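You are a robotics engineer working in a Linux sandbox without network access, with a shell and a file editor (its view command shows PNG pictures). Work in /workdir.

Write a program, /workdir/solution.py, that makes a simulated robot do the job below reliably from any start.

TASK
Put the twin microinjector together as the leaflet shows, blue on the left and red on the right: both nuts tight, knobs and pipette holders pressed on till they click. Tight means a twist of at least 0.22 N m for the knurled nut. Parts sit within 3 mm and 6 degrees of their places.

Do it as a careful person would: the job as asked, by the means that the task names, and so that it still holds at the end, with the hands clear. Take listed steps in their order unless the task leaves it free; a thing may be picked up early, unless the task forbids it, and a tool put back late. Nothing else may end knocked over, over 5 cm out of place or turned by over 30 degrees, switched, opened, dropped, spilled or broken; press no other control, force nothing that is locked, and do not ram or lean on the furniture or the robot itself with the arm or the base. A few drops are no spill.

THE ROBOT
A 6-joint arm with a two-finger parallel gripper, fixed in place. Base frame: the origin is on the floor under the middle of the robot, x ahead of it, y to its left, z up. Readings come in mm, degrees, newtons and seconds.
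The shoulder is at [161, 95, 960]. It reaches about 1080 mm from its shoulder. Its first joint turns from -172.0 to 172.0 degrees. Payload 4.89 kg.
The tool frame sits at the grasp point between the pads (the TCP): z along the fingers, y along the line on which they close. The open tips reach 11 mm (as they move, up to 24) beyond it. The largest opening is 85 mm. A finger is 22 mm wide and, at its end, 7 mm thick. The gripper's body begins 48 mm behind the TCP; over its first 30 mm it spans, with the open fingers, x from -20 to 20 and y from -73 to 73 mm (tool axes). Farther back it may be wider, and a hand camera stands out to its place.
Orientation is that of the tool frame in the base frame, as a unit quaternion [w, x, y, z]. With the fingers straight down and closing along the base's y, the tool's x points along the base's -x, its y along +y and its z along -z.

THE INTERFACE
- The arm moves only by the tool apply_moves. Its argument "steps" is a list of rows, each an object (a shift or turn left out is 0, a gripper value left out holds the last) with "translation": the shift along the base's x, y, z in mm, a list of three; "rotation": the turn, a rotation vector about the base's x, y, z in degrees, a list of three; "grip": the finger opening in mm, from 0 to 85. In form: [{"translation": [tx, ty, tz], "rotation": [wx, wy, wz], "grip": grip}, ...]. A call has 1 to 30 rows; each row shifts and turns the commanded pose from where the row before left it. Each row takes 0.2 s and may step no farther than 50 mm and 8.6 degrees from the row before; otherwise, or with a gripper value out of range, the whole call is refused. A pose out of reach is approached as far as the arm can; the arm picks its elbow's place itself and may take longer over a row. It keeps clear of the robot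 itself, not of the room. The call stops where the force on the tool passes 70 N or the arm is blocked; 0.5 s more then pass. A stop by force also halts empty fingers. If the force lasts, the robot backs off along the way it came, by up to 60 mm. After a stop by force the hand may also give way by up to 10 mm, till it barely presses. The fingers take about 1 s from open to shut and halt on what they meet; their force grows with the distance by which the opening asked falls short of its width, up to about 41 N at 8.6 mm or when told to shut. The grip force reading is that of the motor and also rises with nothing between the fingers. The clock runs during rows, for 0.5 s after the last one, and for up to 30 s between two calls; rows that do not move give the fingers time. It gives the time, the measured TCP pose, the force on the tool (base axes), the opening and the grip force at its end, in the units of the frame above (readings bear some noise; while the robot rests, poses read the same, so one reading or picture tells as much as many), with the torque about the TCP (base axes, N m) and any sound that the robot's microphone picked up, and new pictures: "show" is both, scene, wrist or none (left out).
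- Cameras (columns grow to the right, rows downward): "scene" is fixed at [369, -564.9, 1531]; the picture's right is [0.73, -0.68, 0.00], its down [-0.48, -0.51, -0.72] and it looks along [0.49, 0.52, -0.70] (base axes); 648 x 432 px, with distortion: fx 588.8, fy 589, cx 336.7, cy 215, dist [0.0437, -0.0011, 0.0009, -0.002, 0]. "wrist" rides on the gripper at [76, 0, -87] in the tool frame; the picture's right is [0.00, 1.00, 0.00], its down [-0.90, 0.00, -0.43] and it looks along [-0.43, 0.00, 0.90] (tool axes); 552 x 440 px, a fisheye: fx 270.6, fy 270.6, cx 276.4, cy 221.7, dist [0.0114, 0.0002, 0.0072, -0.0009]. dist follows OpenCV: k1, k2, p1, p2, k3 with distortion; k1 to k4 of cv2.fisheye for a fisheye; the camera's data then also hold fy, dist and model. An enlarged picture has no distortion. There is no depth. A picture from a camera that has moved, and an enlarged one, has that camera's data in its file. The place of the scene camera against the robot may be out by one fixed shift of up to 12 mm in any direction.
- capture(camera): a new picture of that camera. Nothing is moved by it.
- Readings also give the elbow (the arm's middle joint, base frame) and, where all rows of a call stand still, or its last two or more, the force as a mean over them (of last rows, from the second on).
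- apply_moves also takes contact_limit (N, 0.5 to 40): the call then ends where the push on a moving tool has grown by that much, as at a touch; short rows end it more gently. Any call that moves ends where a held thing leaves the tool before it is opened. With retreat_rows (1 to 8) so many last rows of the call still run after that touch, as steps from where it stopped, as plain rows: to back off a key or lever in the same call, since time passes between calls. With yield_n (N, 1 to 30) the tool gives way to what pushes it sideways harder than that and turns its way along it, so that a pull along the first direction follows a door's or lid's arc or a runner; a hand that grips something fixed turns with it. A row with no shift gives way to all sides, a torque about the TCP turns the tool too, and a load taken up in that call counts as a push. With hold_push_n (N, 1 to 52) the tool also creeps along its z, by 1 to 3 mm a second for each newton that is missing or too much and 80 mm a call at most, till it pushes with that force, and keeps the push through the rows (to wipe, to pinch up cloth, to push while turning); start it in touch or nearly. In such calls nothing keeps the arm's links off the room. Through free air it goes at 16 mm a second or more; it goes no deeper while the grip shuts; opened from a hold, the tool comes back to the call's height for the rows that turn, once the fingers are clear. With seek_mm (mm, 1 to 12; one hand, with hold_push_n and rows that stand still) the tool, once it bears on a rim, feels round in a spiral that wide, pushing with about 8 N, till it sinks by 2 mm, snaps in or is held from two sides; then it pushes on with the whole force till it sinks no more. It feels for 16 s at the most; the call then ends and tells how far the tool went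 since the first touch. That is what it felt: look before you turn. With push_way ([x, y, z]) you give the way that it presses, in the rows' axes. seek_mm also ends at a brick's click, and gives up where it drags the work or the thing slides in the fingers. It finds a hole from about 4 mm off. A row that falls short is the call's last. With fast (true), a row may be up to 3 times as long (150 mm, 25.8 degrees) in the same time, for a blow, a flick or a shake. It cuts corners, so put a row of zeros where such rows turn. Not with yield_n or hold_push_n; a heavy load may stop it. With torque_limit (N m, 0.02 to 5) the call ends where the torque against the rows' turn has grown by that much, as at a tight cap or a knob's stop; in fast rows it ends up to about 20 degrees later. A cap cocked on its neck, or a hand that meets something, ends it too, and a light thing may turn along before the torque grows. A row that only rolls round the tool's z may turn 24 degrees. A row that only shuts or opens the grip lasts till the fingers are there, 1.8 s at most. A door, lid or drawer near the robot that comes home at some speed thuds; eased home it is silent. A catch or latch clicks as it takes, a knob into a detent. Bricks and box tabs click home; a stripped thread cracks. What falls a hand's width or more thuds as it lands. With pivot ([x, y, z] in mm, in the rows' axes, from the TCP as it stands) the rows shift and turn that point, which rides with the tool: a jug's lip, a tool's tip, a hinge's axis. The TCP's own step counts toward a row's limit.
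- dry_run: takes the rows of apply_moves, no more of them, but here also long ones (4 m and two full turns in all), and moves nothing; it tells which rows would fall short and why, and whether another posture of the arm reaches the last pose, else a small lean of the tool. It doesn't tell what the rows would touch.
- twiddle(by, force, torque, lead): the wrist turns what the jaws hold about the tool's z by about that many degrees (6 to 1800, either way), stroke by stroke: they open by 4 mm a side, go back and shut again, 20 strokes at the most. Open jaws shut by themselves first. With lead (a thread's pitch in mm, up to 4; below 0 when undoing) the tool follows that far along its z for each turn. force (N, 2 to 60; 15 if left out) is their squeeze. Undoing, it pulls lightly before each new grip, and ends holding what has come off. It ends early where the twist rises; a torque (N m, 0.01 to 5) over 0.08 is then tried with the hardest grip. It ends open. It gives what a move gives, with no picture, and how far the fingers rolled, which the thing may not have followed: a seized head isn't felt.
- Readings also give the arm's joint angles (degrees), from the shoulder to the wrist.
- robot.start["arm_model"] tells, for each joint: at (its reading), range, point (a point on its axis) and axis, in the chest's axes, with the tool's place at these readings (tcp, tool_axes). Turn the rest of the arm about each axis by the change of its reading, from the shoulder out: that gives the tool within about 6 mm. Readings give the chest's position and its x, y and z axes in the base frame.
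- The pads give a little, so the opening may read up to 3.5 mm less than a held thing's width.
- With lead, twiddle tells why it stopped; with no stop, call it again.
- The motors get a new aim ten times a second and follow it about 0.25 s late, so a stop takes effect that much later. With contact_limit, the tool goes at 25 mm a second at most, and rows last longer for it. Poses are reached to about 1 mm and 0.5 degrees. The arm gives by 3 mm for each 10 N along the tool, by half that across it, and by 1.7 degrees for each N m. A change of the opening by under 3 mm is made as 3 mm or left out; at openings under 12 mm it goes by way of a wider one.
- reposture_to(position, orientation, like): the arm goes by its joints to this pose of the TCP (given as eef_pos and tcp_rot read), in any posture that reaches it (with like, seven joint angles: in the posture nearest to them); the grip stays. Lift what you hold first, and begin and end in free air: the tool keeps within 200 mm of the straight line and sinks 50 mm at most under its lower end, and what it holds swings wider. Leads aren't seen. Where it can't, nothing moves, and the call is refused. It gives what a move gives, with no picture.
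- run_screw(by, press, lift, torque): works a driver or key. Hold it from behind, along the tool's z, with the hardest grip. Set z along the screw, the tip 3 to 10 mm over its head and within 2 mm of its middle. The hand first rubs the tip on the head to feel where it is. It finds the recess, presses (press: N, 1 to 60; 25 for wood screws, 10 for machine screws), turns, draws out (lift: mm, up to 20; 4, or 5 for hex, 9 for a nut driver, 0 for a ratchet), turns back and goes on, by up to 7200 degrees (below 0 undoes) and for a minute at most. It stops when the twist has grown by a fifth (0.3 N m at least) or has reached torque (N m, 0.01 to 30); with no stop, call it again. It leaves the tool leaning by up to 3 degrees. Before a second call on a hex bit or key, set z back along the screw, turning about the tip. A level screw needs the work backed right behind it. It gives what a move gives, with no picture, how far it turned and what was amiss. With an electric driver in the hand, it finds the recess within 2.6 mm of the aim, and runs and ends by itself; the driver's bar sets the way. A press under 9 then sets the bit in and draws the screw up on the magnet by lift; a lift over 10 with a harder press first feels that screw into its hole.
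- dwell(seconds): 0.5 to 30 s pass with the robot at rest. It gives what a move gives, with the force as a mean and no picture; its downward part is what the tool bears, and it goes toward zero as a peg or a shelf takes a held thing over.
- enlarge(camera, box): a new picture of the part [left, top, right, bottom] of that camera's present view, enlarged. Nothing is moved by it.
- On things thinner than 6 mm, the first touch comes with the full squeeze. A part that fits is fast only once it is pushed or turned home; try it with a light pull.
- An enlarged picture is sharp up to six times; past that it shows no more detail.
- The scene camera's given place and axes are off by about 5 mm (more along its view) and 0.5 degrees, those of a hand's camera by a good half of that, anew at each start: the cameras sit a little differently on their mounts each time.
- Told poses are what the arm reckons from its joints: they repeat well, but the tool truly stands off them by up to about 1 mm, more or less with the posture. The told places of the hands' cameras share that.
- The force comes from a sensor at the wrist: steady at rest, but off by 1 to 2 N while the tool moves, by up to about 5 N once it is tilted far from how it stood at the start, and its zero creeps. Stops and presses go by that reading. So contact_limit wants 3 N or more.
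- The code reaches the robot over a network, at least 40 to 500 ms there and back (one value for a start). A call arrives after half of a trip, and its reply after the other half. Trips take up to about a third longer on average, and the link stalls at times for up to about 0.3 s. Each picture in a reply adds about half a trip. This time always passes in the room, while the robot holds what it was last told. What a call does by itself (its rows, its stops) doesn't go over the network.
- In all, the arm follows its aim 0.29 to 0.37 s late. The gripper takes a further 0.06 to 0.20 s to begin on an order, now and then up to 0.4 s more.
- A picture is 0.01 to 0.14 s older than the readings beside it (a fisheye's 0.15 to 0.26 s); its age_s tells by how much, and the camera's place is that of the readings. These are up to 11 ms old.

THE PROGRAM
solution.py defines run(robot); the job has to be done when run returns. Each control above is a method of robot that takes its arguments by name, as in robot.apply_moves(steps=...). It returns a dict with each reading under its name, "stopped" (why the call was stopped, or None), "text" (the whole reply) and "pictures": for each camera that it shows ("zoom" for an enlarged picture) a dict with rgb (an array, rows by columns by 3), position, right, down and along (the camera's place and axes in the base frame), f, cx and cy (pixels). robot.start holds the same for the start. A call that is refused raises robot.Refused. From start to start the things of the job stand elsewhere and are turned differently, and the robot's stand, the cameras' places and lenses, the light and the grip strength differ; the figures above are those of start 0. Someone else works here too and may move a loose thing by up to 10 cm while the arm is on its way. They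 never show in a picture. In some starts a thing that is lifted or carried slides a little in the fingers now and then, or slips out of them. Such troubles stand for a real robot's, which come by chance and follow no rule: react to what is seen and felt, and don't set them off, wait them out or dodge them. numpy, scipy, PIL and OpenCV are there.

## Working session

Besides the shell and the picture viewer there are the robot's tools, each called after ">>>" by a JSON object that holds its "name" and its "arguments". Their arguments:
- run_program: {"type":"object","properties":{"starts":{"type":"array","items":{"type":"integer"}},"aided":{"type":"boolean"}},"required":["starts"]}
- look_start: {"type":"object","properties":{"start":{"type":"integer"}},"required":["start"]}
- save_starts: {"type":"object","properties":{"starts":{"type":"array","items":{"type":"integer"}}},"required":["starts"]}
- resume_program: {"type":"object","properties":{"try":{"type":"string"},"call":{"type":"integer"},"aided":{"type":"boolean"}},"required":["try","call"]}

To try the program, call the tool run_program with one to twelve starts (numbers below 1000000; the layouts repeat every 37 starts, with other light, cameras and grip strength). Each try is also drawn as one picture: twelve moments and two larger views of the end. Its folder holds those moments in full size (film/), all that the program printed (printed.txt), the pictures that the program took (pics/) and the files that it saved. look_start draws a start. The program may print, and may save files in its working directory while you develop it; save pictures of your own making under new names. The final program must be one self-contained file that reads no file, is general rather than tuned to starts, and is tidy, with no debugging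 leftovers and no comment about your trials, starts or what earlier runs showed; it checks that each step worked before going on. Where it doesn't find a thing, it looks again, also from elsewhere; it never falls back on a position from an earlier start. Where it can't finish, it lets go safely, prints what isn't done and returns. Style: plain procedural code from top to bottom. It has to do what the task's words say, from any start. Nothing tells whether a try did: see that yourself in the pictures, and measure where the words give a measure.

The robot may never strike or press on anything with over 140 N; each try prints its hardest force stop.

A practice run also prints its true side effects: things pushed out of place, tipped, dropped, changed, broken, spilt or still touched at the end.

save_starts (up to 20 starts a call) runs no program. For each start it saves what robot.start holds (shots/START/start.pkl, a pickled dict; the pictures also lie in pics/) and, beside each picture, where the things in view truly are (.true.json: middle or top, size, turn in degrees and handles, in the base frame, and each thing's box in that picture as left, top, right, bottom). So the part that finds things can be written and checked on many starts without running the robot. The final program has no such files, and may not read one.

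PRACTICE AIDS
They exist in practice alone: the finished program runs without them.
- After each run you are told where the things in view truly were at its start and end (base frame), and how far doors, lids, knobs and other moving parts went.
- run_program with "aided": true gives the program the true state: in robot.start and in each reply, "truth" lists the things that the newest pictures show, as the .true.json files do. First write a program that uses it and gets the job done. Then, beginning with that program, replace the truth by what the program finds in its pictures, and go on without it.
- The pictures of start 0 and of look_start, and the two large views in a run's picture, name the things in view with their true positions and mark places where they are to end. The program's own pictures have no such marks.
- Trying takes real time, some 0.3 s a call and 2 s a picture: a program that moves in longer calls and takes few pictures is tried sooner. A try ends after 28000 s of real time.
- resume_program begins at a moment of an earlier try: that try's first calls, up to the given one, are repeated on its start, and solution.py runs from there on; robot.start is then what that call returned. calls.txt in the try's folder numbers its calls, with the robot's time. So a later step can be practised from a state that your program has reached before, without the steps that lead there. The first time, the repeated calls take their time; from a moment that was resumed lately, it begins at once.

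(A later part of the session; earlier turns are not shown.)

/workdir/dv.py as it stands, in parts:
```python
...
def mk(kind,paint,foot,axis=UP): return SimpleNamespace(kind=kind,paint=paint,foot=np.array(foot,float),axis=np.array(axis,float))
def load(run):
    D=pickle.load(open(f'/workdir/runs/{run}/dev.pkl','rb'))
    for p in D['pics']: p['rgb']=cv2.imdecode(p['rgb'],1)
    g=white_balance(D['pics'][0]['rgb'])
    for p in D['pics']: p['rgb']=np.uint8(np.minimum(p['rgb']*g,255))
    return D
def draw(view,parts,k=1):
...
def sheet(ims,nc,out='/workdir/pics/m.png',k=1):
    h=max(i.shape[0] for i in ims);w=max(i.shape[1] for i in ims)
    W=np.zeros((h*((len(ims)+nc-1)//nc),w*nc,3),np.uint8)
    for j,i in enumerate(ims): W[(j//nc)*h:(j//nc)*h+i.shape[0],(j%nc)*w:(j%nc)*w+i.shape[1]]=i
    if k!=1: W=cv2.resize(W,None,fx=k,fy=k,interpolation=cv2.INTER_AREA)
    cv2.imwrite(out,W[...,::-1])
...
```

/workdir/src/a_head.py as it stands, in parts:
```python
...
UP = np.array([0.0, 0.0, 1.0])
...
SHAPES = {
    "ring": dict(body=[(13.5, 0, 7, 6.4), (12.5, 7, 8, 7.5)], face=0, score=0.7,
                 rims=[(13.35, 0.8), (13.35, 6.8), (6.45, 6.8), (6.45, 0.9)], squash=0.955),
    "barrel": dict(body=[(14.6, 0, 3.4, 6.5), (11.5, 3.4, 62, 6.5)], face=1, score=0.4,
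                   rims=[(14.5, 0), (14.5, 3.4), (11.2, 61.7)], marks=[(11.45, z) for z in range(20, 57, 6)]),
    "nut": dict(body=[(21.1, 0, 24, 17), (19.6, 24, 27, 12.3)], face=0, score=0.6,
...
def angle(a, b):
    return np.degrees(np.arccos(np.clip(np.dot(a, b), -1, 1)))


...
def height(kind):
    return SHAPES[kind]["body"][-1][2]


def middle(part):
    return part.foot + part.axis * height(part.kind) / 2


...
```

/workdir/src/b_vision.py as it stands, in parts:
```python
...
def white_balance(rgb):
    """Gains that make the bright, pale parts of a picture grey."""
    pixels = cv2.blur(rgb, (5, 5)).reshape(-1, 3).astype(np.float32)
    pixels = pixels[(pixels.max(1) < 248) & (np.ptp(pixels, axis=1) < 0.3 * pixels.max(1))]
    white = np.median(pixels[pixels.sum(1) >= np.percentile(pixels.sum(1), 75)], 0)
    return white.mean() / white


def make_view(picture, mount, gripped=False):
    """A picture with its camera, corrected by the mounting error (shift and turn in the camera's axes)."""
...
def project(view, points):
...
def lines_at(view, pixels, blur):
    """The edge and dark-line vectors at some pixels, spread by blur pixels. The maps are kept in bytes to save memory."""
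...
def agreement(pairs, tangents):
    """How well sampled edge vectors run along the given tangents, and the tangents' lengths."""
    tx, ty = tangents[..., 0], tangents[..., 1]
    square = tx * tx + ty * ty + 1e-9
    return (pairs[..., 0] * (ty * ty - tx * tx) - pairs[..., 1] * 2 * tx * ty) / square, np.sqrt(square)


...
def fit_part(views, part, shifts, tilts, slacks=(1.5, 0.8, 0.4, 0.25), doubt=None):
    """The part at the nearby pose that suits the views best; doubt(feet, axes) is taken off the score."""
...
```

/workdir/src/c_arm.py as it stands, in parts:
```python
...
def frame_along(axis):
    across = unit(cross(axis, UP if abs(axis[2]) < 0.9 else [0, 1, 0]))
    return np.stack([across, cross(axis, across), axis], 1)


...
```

```bash
cd /workdir && awk '/==== knob blue/{f=1} f' runs/022_start0/log.txt | grep -v "  cand\|  push" | cut -c1-150 | head -75
```

```text
[691 p246] ==== knob blue
[691 p246] plan knob 3.25 (8, 8, -15, 55)
[694 p247] pre knob 0.63 [ 0.26 -0.    0.  ] [971.16 137.04 751.96] true [971.0, 138.0, 752.0] 0
[697 p247] grip 41.3 40.9 [ 0.06 -0.02 -0.18] [ 0.37  0.23 -0.2 ] [ 1.6  -0.   25.26]
[699 p247] DROP knob [ 15.52  47.65 176.39]
[700 p247] TROUBLE the held thing left the tool
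[704 p249] inspect knob blue 0.02 [ 0.12  1.87 11.59] 2.36 true [916.0, 55.0, 752.0] 180
[710 p252] inspect knob blue 0.02 [-2.46  1.65 12.33] 2.34 true [916.0, 55.0, 752.0] 180
[714 p254] refound [-0.43  0.2   0.09  0.  ]
[714 p254] TROUBLE the knob is not in its place
[770 p281]     close 0.35 [114.97  85.21  17.  ] 0
[770 p281] ==== knob blue
[770 p281] plan knob 0.83 (0, 0, -5, 55)
[773 p282] pre knob 0.21 [ 0.47 -1.45  0.  ] [915.29  53.01 751.96] true [916.0, 55.0, 752.0] 180
[773 p282] TROUBLE the knob is no longer where it was seen
[829 p309]     close 0.35 [115.11  85.71  17.  ] 0
[829 p309] ==== knob blue
[829 p309] plan knob 0.83 (0, 0, -5, 55)
[832 p310] pre knob 0.21 [ 0.52 -2.27  0.  ] [915.48  52.68 751.96] true [916.0, 55.0, 752.0] 180
[835 p310] grip 41.3 39.9 [0.71 0.09 0.03] [0.12 1.12 0.35] [ 0.01 -0.   25.94]
[838 p311] held knob 0.27 [-0.9 -0.  -0.3] 0.0 [816.69  17.08 919.88] true [816.0, 18.0, 920.0] 180
[839 p312] base 0.76 [-0.08 -0.12 -0.01  0.  ]
[840 p313] play piston 0.41 [-0.79  0.61  0.  ] [-0.83  1.07 -0.23]
[842 p313] aim 0 None [ 0.12 -0.05 -0.07] 0.3
[843 p313] touch [ 0.02 -0.3   0.82] bottom -10.0 [0.21 0.   1.06] [-0.06, 0.13, -0.03]
[844 p313] SEEK [-2.73 -0.96  0.73] [-0.55 -0.03  7.65] None , 0.0, 0.0002], [0.0, 1.0, 0.0001], [-0.0002, -0.0001, 1.0]]
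[845 p313] TROUBLE the knob does not find its way in
[845 p313] ==== knob blue
[847 p314] held knob 0.26 [-0.2 -0.3 -0.2] 0.0 [815.85  16.93 919.95] true [815.0, 18.0, 920.0] 180
[848 p315] base 0.76 [ 0.26  0.04 -0.02  0.  ]
[849 p316] play piston 0.39 [-0.66  0.53  0.  ] [-0.82  1.07 -0.23]
[852 p316] aim 1 None [0.23 0.11 0.29] 0.21
[853 p316] touch [ 0.03 -0.09  0.89] bottom -10.0 [ 0.45 -0.24  0.79] [-0.06, 0.11, -0.02]
[854 p316] SEEK [-2.38 -1.01  0.8 ] [-0.32 -0.18  7.99] None , 0.0, 0.0002], [0.0, 1.0, 0.0001], [-0.0002, -0.0001, 1.0]]
[855 p316] TROUBLE the knob does not find its way in
[855 p316] ==== knob blue
[857 p317] held knob 0.27 [0.5 0.1 0. ] 0.1 [815.22  17.17 919.52] true [815.0, 18.0, 919.0] 180
[859 p318] held knob 0.29 [-0.1  0.2 -0.2] -0.0 [815.96  17.34 920.75] true [816.0, 18.0, 920.0] 177
[861 p319] held knob 0.28 [ 0.1  0.1 -0. ] 0.1 [816.5   17.05 919.8 ] true [817.0, 18.0, 919.0] 179
[861 p319] TROUBLE the knob sits badly in the fingers
[861 p319] ==== knob blue
[863 p320] held knob 0.28 [ 0.1  0.4 -0.1] -0.0 [815.93  17.14 919.36] true [816.0, 18.0, 919.0] 175
[864 p321] base 0.76 [-0.33  0.   -0.03  0.  ]
[865 p322] play piston 0.4 [-0.55  0.61  0.  ] [-0.82  1.07 -0.23]
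[869 p322] aim 2 None [-0.04 -0.2  -0.19] 1.72
[870 p322] touch [ 0.16 -0.2   1.31] bottom -10.0 [0.06 0.1  0.97] [-0.07, 0.08, -0.02]
[871 p322] SEEK [-2.9  -0.55  1.21] [-0.81  0.59  7.67] None , 0.0, 0.0002], [0.0, 1.0, 0.0001], [-0.0002, -0.0001, 1.0]]
[872 p322] TROUBLE the knob does not find its way in
[874 p322] aside knob [0. 0. 1.] [0.45 0.63 2.76]
[882 p325] ==== knob blue
[882 p325] plan knob 0.81 (0, 0, -14, 55)
[885 p326] pre knob 0.27 [-0.43  0.5   0.  ] [768.76 151.07 751.96] true [770.0, 151.0, 752.0] 180
[888 p326] grip 40.9 39.5 [0.36 0.5  0.12] [ 0.14 -0.47  0.35] [ 0.07  0.   25.94]
[891 p327] held knob 0.28 [-1.5 -0.1 -0.3] -0.2 [817.21  17.14 920.37] true [817.0, 17.0, 920.0] 180
[893 p328] held knob 0.29 [ 0.2 -0.2 -0. ] -0.1 [815.78  18.22 920.18] true [815.0, 18.0, 920.0] 175
[894 p329] base 0.76 [-0.02  0.13 -0.01  0.  ]
[895 p330] play piston 0.4 [-0.62  0.3   0.  ] [-0.82  1.07 -0.23]
[901 p330] aim 4 None [-0.35 -0.02 -0.58] 0.79
[902 p330] touch [-0.35 -0.12  0.72] bottom -10.0 [0.17 0.01 0.53] [0.01, 0.12, -0.03]
[903 p330] SEEK [-2.89 -0.88  0.84] [-0.32 -0.47  7.96] None , 0.0, 0.0002], [0.0, 1.0, 0.0001], [-0.0002, -0.0001, 1.0]]
[904 p330] TROUBLE the knob does not find its way in
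[906 p330] aside knob [0. 0. 1.] [ 1.    0.03 -0.96]
[915 p333] real 2706.25 cpu 184.04 sim 1976.0
```

```bash
cd /workdir && awk '/==== nut blue/{f=1} /==== nut red/{f=0} f' runs/022_start10/log.txt | grep -v "  cand\|  push" | cut -c1-150 | head -70
```

```text
[396 p155] ==== nut blue
[396 p155] plan nut 0.07 (0, 0, -13, 56)
[399 p156] pre nut 0.61 [0.06 0.45 0.  ] [651.98 316.2  756.52] true [652.0, 316.0, 756.0] 0
[402 p156] grip 41.1 37.9 [-0.61 -0.49 -0.34] [-0.48 -0.1  -0.54] [-0.24 -0.   30.98]
[404 p156] HEARD thud
[404 p156] DROP nut [-24.79 237.77 119.6 ]
[405 p156] TROUBLE the held thing left the tool
[461 p183]     close 0.41 [-97.48 385.14  19.42] 9
[461 p183] ==== nut blue
[461 p183] plan nut 0.04 (0, 9, -8, 56)
[464 p184] pre nut 0.36 [-0.39  0.31  0.  ] [601.65 355.5  754.44] true [602.0, 355.0, 753.0] 167
[467 p184] grip 42.1 38.4 [-1.35 -0.05  0.33] [-0.09  0.39  0.38] [ 0.19 -0.   31.89]
[470 p185] held nut 0.37 [-0.1  0.3 -0. ] -0.3 [715.77  17.83 880.56] true [716.0, 18.0, 879.0] 177
[471 p186] base 0.76 [ 0.17 -0.02  0.    0.  ]
[472 p187] play barrel 0.34 [ 0.03 -0.23  0.  ] [-0.4  -0.46  0.5 ]
[475 p187] aim 1 None [-0.14  0.17  0.03] 0.93
[477 p187] touch [ -0.24   0.07 -34.97] bottom -52.0 [0.28 0.03 0.6 ] [0.02, -0.11, -0.01]
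[481 p187] pushed [-0.1  -0.1  17.03] [-0.14 -0.13  0.94] False True
[488 p187] twiddle [-0.84 -0.21  1.16] 540.0 None None
[489 p187] twiddle [-0.34  0.19  1.76] 540.0 None None
[490 p187] twiddle [-1.24 -0.51  3.96] 540.0 None None
[491 p187] twiddle [-0.14 -0.81  5.56] 540.0 None None
[492 p187] twiddle [-0.24 -1.21  7.16] 540.0 None None
[493 p187] twiddle [ 0.96 -0.71  8.16] 540.0 None None
[498 p189] inspect nut blue 0.43 [ 0.49 -0.47 23.37] 1.06 true [717.0, 18.0, 806.0] 180
[503 p189] twiddle [-0.14 -0.31  1.19] 540.0 None None
[504 p189] twiddle [ 0.26 -1.31  2.79] 540.0 None None
[505 p189] twiddle [-0.24 -1.01  3.49] 540.0 None None
[506 p189] twiddle [-1.44 -1.11  5.09] 540.0 None None
[507 p189] twiddle [-0.64 -1.31  6.89] 540.0 None None
[508 p189] twiddle [-0.34 -1.31  8.39] 540.0 None None
[513 p191] inspect nut blue 0.43 [-0.12 -0.99 24.04] 1.0 true [716.0, 17.0, 806.0] 180
[513 p191] TROUBLE the nut is not home
[513 p191] ==== nut blue
[518 p191] twiddle [-0.24  0.09  0.92] 540.0 None None
[519 p191] twiddle [-1.14 -0.01  2.42] 540.0 None None
[520 p191] twiddle [-1.24 -0.41  3.82] 540.0 None None
[521 p191] twiddle [-1.24 -0.31  6.12] 540.0 None None
[522 p191] twiddle [-0.34 -0.21  7.82] 540.0 None None
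[523 p191] STOP twiddle the grip shut on nothing 
[523 p191] twiddle [-0.54  1.19 14.62] 520.0 None the grip shut on nothing
[528 p193] inspect nut blue 0.15 [ 8.32  1.07 -1.58] 37.79 true [715.0, 19.0, 874.0] 138
[534 p196] inspect nut blue 0.08 [-0.51 -0.36 15.13] 0.23 true [715.0, 16.0, 872.0] 138
[540 p200] refound [-0.79 -0.03  0.01  0.  ]
[540 p200] TROUBLE the nut is not in its place
[542 p200] HEARD thud
[596 p227]     close 0.31 [-98.12  36.49  19.53] 24
[596 p227] ==== nut blue
[596 p227] plan nut 0.11 (0, 24, -4, 56)
[599 p228] pre nut 0.21 [-4.34 -0.99  0.  ] [597.49   5.55 754.55] true [599.0, 6.0, 755.0] 90
[599 p228] TROUBLE the nut is no longer where it was seen
[655 p255]     close 0.31 [-97.44  36.72  22.38] 39
[655 p255] ==== nut blue
[655 p255] plan nut 2.48 (8, 33, -6, 56)
[658 p256] pre nut 0.26 [-2.93  2.96  0.  ] [599.57   9.73 757.4 ] true [599.0, 6.0, 755.0] 90
[658 p256] TROUBLE the nut is no longer where it was seen
[714 p283]     close 0.3 [-97.95  36.32  19.12] 24
[720 p286]     close 0.44 [-100.98   35.96   20.62] 89
[720 p286] ==== nut blue
[720 p286] plan nut 14.72 (48, 43, 6, 56)
[723 p287] pre nut 0.45 [ 0.31 -0.14  0.  ] [599.28   5.86 755.64] true [599.0, 6.0, 755.0] 90
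[726 p287] grip 42.4 38.0 [ 0.12 -0.35 -1.46] [ 0.05 -0.24  0.38] [11.71  0.   26.69]
[729 p288] held nut 0.46 [ 0.4 -0.1 -0.3] 0.1 [715.49  18.87 880.52] true [716.0, 19.0, 880.0] 1
[730 p289] base 0.54 [ 0.35 -0.15  0.08  0.  ]
[731 p290] play barrel 0.13 [5.89 0.59 0.  ] [-0.4  -0.46  0.5 ]
[736 p290] aim 3 None [ 0.04 -0.16  0.39] 0.67
[738 p290] touch [ -0.46  -0.3  -48.61] bottom -52.0 [-1.26  0.17 -0.09] [0.09, -0.27, 0.01]
[742 p290] pushed [0.09 0.13 1.41] [0.67 0.69 2.26] False True
[749 p290] twiddle [-0.03 -0.08 -1.54] 540.0 None None
[750 p290] STOP twiddle the twist at the wrist rose to the torque asked for 
```

```bash
cd /workdir && cat > t14.py <<'E'
from dv import *
def pics(run,idx):
    D=pickle.load(open(f'/workdir/runs/{run}/dev.pkl','rb'))
    g=white_balance(cv2.imdecode(D['pics'][0]['rgb'],1))
    out=[]
    for i in idx:
        p=dict(D['pics'][i]);p['rgb']=np.uint8(np.minimum(cv2.imdecode(p['rgb'],1)*g,255));out.append(p)
    return D,out
if __name__=='__main__':
    _,A=pics('022_start0',[278,279,281,310]);_,B=pics('022_start10',[180,181,183,184,224,225,226,286])
    sheet([p['rgb'] for p in A+B],4,k=.7)
E
python t14.py
```

```text
(no output)
```

View /workdir/pics/m.png

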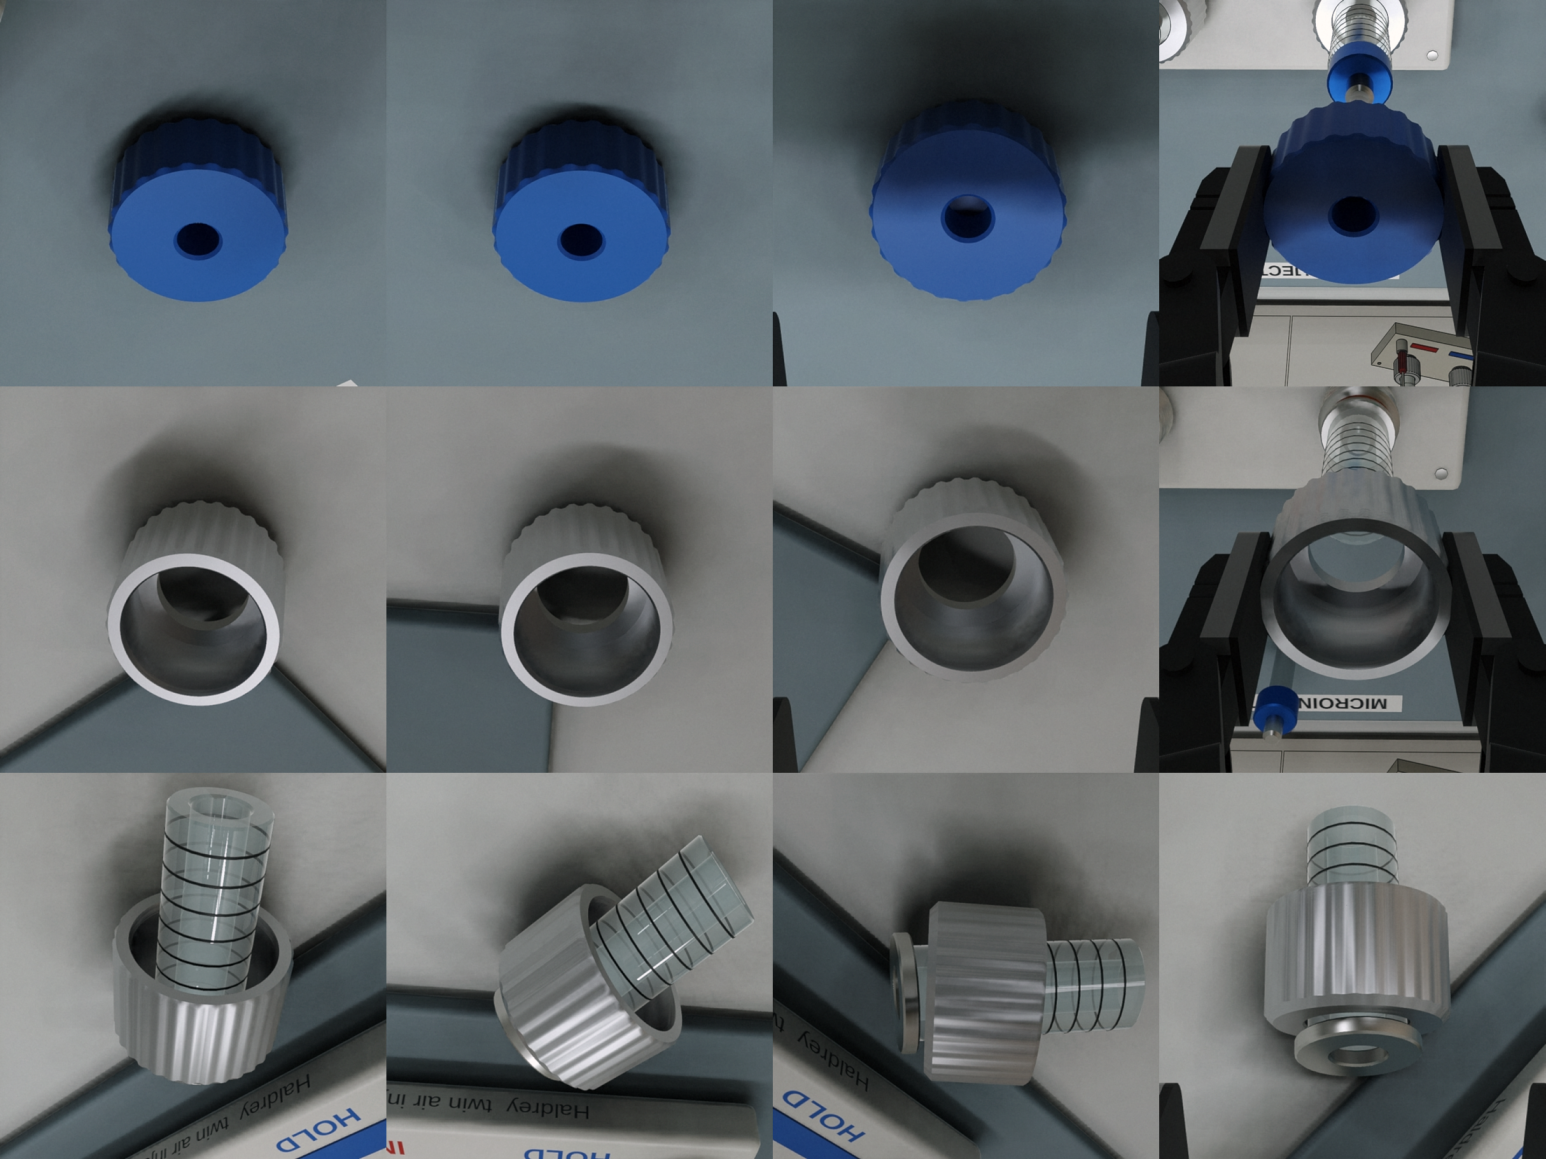

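```bash
cd /workdir && for d in runs/022*; do echo "# $d"; awk '/DROP/{f=1; k=$4} f&&/ close /{c=c" "$4"@"$NF} f&&/ pre /{print k, "close:" c, "| pre", $5, "tilt", $NF; f=0; c=""}' $d/log.txt; done; grep -h "cand \(knob blue\|nut\)" runs/022_start0/log.txt | tail -8; grep -h "p180\]   cand nut" runs/022_start10/log.txt | head -3; grep -h " close " runs/021*/log.txt runs/019*/log.txt | awk '{printf "%s@%s ", $4, $NF}'
```

```text
# runs/022_start0
ring close: 0.68@1 | pre 0.7 tilt 0
barrel close: | pre 0.4 tilt 0
nut close: | pre 0.68 tilt 0
piston close: 0.49@83 | pre 0.43 tilt 83
knob close: 0.35@0 | pre 0.21 tilt 180
# runs/022_start10
ring close: | pre 0.74 tilt 0
barrel close: | pre 0.4 tilt 0
nut close: 0.41@9 | pre 0.36 tilt 167
piston close: | pre 0.58 tilt 0
knob close: | pre 0.62 tilt 0
holder close: 0.21@63 0.45@90 | pre 0.47 tilt 90
# runs/022_start16
ring close: 0.64@17 0.56@15 | pre 0.71 tilt 0
barrel close: 0.64@17 0.55@15 | pre 0.43 tilt 0
nut close: 0.64@17 | pre 0.68 tilt 0
piston close: 0.62@16 | pre 0.56 tilt 0
knob close: | pre 0.55 tilt 0
holder close: 0.13@53 0.49@90 | pre 0.48 tilt 90
# runs/022_start20
ring close: | pre 0.75 tilt 0
barrel close: | pre 0.43 tilt 0
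nut close: | pre 0.69 tilt 0
piston close: | pre 0.56 tilt 0
knob close: | pre 0.65 tilt 0
holder close: | pre 0.51 tilt 0
# runs/022_start21
ring close: | pre 0.72 tilt 0
barrel close: | pre 0.42 tilt 0
nut close: | pre 0.62 tilt 0
piston close: 0.47@47 | pre 0.33 tilt 48
knob close: | pre 0.57 tilt 0
holder close: 0.52@90 | pre 0.55 tilt 90
# runs/022_start7
ring close: 0.62@17 0.58@18 | pre 0.74 tilt 0
barrel close: 0.62@17 0.57@18 0.12@18 0.37@93 | pre 0.39 tilt 93
nut close: 0.61@17 | pre 0.66 tilt 0
piston close: 0.62@17 0.51@83 | pre 0.56 tilt 83
knob close: 0.24@6 0.19@6 0.62@17 0.62@90 | pre 0.6 tilt 90
holder close: | pre 0.5 tilt 0
[503 p193]   cand nut plain 0.12 [-33.31  77.46  28.56] 25
[503 p193]   cand nut plain 0.09 [-46.87 -76.64  43.5 ] 0
[613 p231]   cand knob blue 0.56 [171.08 167.78  17.  ] 0
[613 p231]   cand knob blue 0.22 [174.71 167.88  20.22] 35
[764 p278]   cand knob blue 0.28 [114.94  84.96  17.  ] 0
[770 p281]   cand knob blue 0.28 [114.94  84.96  17.  ] 0
[823 p306]   cand knob blue 0.27 [114.93  85.31  17.  ] 0
[829 p309]   cand knob blue 0.15 [-40.22  30.25  32.6 ] 48
[455 p180]   cand nut plain 0.41 [ 116.8  -187.47   21.5 ] 0
[455 p180]   cand nut plain 0.34 [-98.27 385.    15.15] 15
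0.65@23 0.72@29 0.53@18 0.63@21 0.67@25 0.43@0 0.33@0 0.63@32 0.57@16 0.58@20 0.71@23 0.57@17 0.72@36 0.37@93 0.68@36 
```

```bash
cd /workdir && cat > t15.py <<'E'
from t14 import *
import dv
def rimscan(V,part,r0,z0):
    F=frame_along(part.axis);a=np.radians(np.arange(0,360,5));best=[]
    for r in np.arange(r0-1.5,r0+1.5,.1):
        for z in np.arange(z0-1.5,z0+1.6,.25):
            P=part.foot+np.stack([r*np.cos(a),r*np.sin(a),0*a+z],1)@F.T;T=np.stack([-np.sin(a),np.cos(a),0*a],1)@F.T
            s=np.mean([agreement(lines_at(v,project(v,P)[None],1)[...,:2],(project(v,P+T)-project(v,P))[None])[0].mean() for v in V])
            best.append((round(float(s),2),round(r,1),round(z,2)))
    return [tuple(map(float,b)) for b in sorted(best)[::-1][:3]]
SHAPES['knob']['rims']+=[(19.2,0),(5.4,0)];SHAPES['nut']['rims']+=[(17.2,0),(20.3,0)]
ims=[]
for run,idx,kind,paint,rims in (('022_start0',[278,279,280],'knob','blue',[(19.2,0),(5.4,0),(20.5,1.2)]),('022_start10',[180,181,182],'nut','plain',[(17.2,0),(20.3,0),(21.1,24),(12.4,23)])):
    D,P=pics(run,idx);V=[make_view(p,D['mount']) for p in P]
    t=[t for t in P[0]['truth'] if kind in t['name'] and t['tilt']>100][0];print(t['centre'],t['tilt'])
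    part=mk(kind,paint,np.array(t['centre'])+UP*height(kind)/2,-UP)
    part=fit_part(V,part,np.eye(3)*1.5,np.eye(3)[:2]*7,(2,1.2,.7,.4));print(part.score,middle(part),angle(part.axis,UP))
    for r in rims: print(r,rimscan(V,part,*r))
    ims+=[draw(v,[part]) for v in V[::2]]
sheet(ims,4,k=.7)
E
python t15.py
```

```text
[916.0, 55.0, 752.0] 180
0.5837508770822781 [916.15  54.31 751.28] 178.31683447706286
(19.2, 0) [(0.47, 19.7, -0.5), (0.46, 19.8, -0.5), (0.44, 19.7, -0.75)]
(5.4, 0) [(0.66, 4.9, 0.25), (0.65, 4.8, 0.25), (0.59, 4.8, 0.0)]
(20.5, 1.2) [(0.44, 19.8, -0.3), (0.43, 19.9, -0.3), (0.42, 20.6, 0.45)]
[602.0, 355.0, 753.0] 167
0.5538320186799383 [601.6  355.36 753.1 ] 167.2492905965109
(17.2, 0) [(0.54, 17.6, -0.25), (0.53, 17.5, -0.25), (0.52, 17.6, 0.0)]
(20.3, 0) [(0.48, 20.6, -0.25), (0.47, 20.5, -0.25), (0.45, 20.7, -0.25)]
(21.1, 24) [(0.16, 21.9, 23.0), (0.16, 21.9, 22.75), (0.16, 21.8, 23.25)]
(12.4, 23) [(0.21, 12.2, 22.0), (0.21, 12.1, 21.75), (0.21, 12.0, 21.75)]
```

```bash
cd /workdir && F='  cand|  push'; awk '/==== ring red/{f=1} /==== barrel blue/{f=0} f' runs/022_start10/log.txt | grep -Ev "$F" | cut -c1-140 | head -24; echo; grep -B9 -A12 "TROUBLE the nut does not" runs/022_start20/log.txt | grep -Ev "$F" | cut -c1-140; echo; awk '/==== nut blue/{f=1} /==== nut red/{f=0} f' runs/022_start0/log.txt | grep -Ev "$F" | cut -c1-140 | head -18
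```

```text
[154 p65] ==== ring red
[154 p65] plan ring 3.7 (0, 0, -4, 41)
[157 p66] pre ring 0.75 [-0.18  0.22  0.  ] [ 638.87 -228.92  747.02] true [639.0, -229.0, 747.0] 0
[160 p66] STOP apply_moves stopped in row 1: the held thing left the tool; the commanded pose is now the measured one 
[160 p66] grip 25.5 4.1 [ 0.11 -0.36  0.38] [0.33 0.62 0.34] [-0.22 -0.   25.78]
[161 p66] STOP apply_moves stopped in row 3: the held thing left the tool; the commanded pose is now the measured one 
[161 p66] TROUBLE the ring did not come up with the fingers
[211 p90] ==== ring red
[211 p90] plan ring 3.7 (0, 0, -4, 41)
[214 p91] pre ring 0.75 [0.04 0.45 0.  ] [ 639.35 -228.27  747.02] true [639.0, -229.0, 747.0] 0
[217 p91] STOP apply_moves stopped in row 1: the held thing left the tool; the commanded pose is now the measured one 
[217 p91] grip 25.5 2.5 [-0.26 -0.11  0.67] [ 0.45  0.27 -0.16] [ 0.15 -0.   25.28]
[218 p91] STOP apply_moves stopped in row 2: the held thing left the tool; the commanded pose is now the measured one 
[218 p91] TROUBLE the ring did not come up with the fingers
[268 p115] ==== ring red
[268 p115] plan ring 3.71 (0, 0, -4, 41)
[271 p116] pre ring 0.75 [0.11 0.38 0.  ] [ 639.67 -227.61  747.02] true [640.0, -228.0, 747.0] 0
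[274 p116] grip 24.7 6.1 [-0.51 -0.61 -0.28] [ 0.63 -0.19  0.14] [ 0.67 -0.   25.57]
[277 p117] held ring 0.55 [ 0.1 -0.1  0.1] 0.1 [715.9  -77.61 842.33] true [716.0, -78.0, 842.0] 0
[278 p118] base 0.75 [-0.11  0.11  0.11  0.  ]
[280 p118] aim 0 None [ 0.16  0.14 -0.29] 1.4
[282 p118] touch [ -0.19  -0.36 -18.29] bottom -19.0 [-0.91 -0.3   2.29] [0.1, 0.03, 0.0]
[285 p118] pushed [-0.44 -0.26  0.01] [ 0.7  -0.21  0.98] False True
[291 p120] inspect ring red 0.48 [-0.5  -0.16  0.37] 0.15 true [716.0, -78.0, 785.0] 0

[396 p143] plan nut 0.12 (0, 0, -8, 56)
[399 p144] pre nut 0.65 [-0.01  0.58  0.  ] [ 855.71 -188.93  756.6 ] true [855.0, -188.0, 756.0] 0
[402 p144] grip 42.4 42.5 [0.24 0.45 0.78] [-0.01  0.43  0.49] [-0.25 -0.   32.  ]
[405 p145] held nut 0.6 [ 0.  -0.9  0. ] -0.0 [ 766.79 -129.24  880.06] true [766.0, -128.0, 880.0] 0
[406 p146] base 0.76 [-0.02 -0.56 -0.04  0.  ]
[407 p147] play barrel 0.33 [ 0.06 -0.17  0.  ] [ 0.13 -0.51  0.67]
[413 p147] aim 4 None [-0.35 -0.04  0.06] 0.75
[414 p147] touch [ 0.05 -0.04 -0.24] bottom -52.0 [-0.43  0.37  0.78] [-0.06, 0.03, -0.01]
[415 p147] SEEK [ 0.37 -2.11 -0.54] [-0.1   0.02  7.98] None : [[1.0, 0.0, 0.0002], [0.0, 1.0, 0.0], [-0.0002, 0.0, 1.0]]
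[416 p147] TROUBLE the nut does not find its way in
[416 p147] ==== nut red
[418 p148] held nut 0.61 [-0.1  0.8 -0.1] -0.1 [ 766.54 -129.42  880.93] true [766.0, -129.0, 881.0] 1
[419 p149] base 0.75 [ 0.23  0.09 -0.1   0.  ]
[420 p150] play barrel 0.33 [-0.08  0.41  0.  ] [ 0.13 -0.51  0.67]
[424 p150] aim 2 None [-0.26  0.14  0.03] 0.5
[426 p150] touch [  0.14   0.37 -51.97] bottom -52.0 [0.34 0.41 1.02] [-0.15, -0.04, 0.01]
[430 p150] pushed [0.15 0.78 0.03] [-0.08 -0.17  0.61] False True
[437 p150] twiddle [-0.5   0.53 -2.01] 540.0 None None
[438 p150] twiddle [-0.2   0.23 -4.21] 540.0 None None
[439 p150] STOP twiddle the twist at the wrist rose to the torque asked for 

[300 p112] ==== nut blue
[300 p112] plan nut 0.02 (0, 0, -11, 56)
[303 p113] pre nut 0.65 [-0.35  0.24  0.  ] [779.85 184.34 756.46] true [780.0, 185.0, 756.0] 0
[306 p113] grip 42.3 39.9 [ 0.48 -0.2   0.57] [-0.15 -0.24  0.33] [-0.28  0.   31.84]
[308 p113] HEARD thud
[308 p113] STOP apply_moves stopped in row 9: the held thing left the tool; the commanded pose is now the measured one 
[308 p113] TROUBLE the move was cut short: stopped in row 9: the held thing left the tool; the commanded pose is now the measured one
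[358 p137] ==== nut blue
[358 p137] plan nut 0.08 (0, 0, -14, 56)
[361 p138] pre nut 0.06 [-8.87 -1.75  0.  ] [740.92 143.1  756.46] true [794.0, 120.0, 756.0] 0
[361 p138] TROUBLE the nut is no longer where it was seen
[411 p162] ==== nut blue
[411 p162] plan nut 0.12 (0, 0, -16, 56)
[414 p163] pre nut 0.65 [0.07 0.4  0.  ] [794.13 119.19 756.46] true [794.0, 120.0, 756.0] 0
[417 p163] grip 42.3 39.5 [ 0.63 -0.04  0.58] [ 0.17  0.11 -0.17] [ 0.26 -0.   31.34]
[420 p164] held nut 0.6 [0.3 0.1 0.1] 0.0 [815.14  17.07 879.72] true [816.0, 18.0, 880.0] 0
[421 p165] base 0.76 [ 0.07 -0.12  0.    0.  ]
[422 p166] play barrel 0.36 [-0.21  0.3   0.  ] [ 0.12  0.2  -0.13]
```

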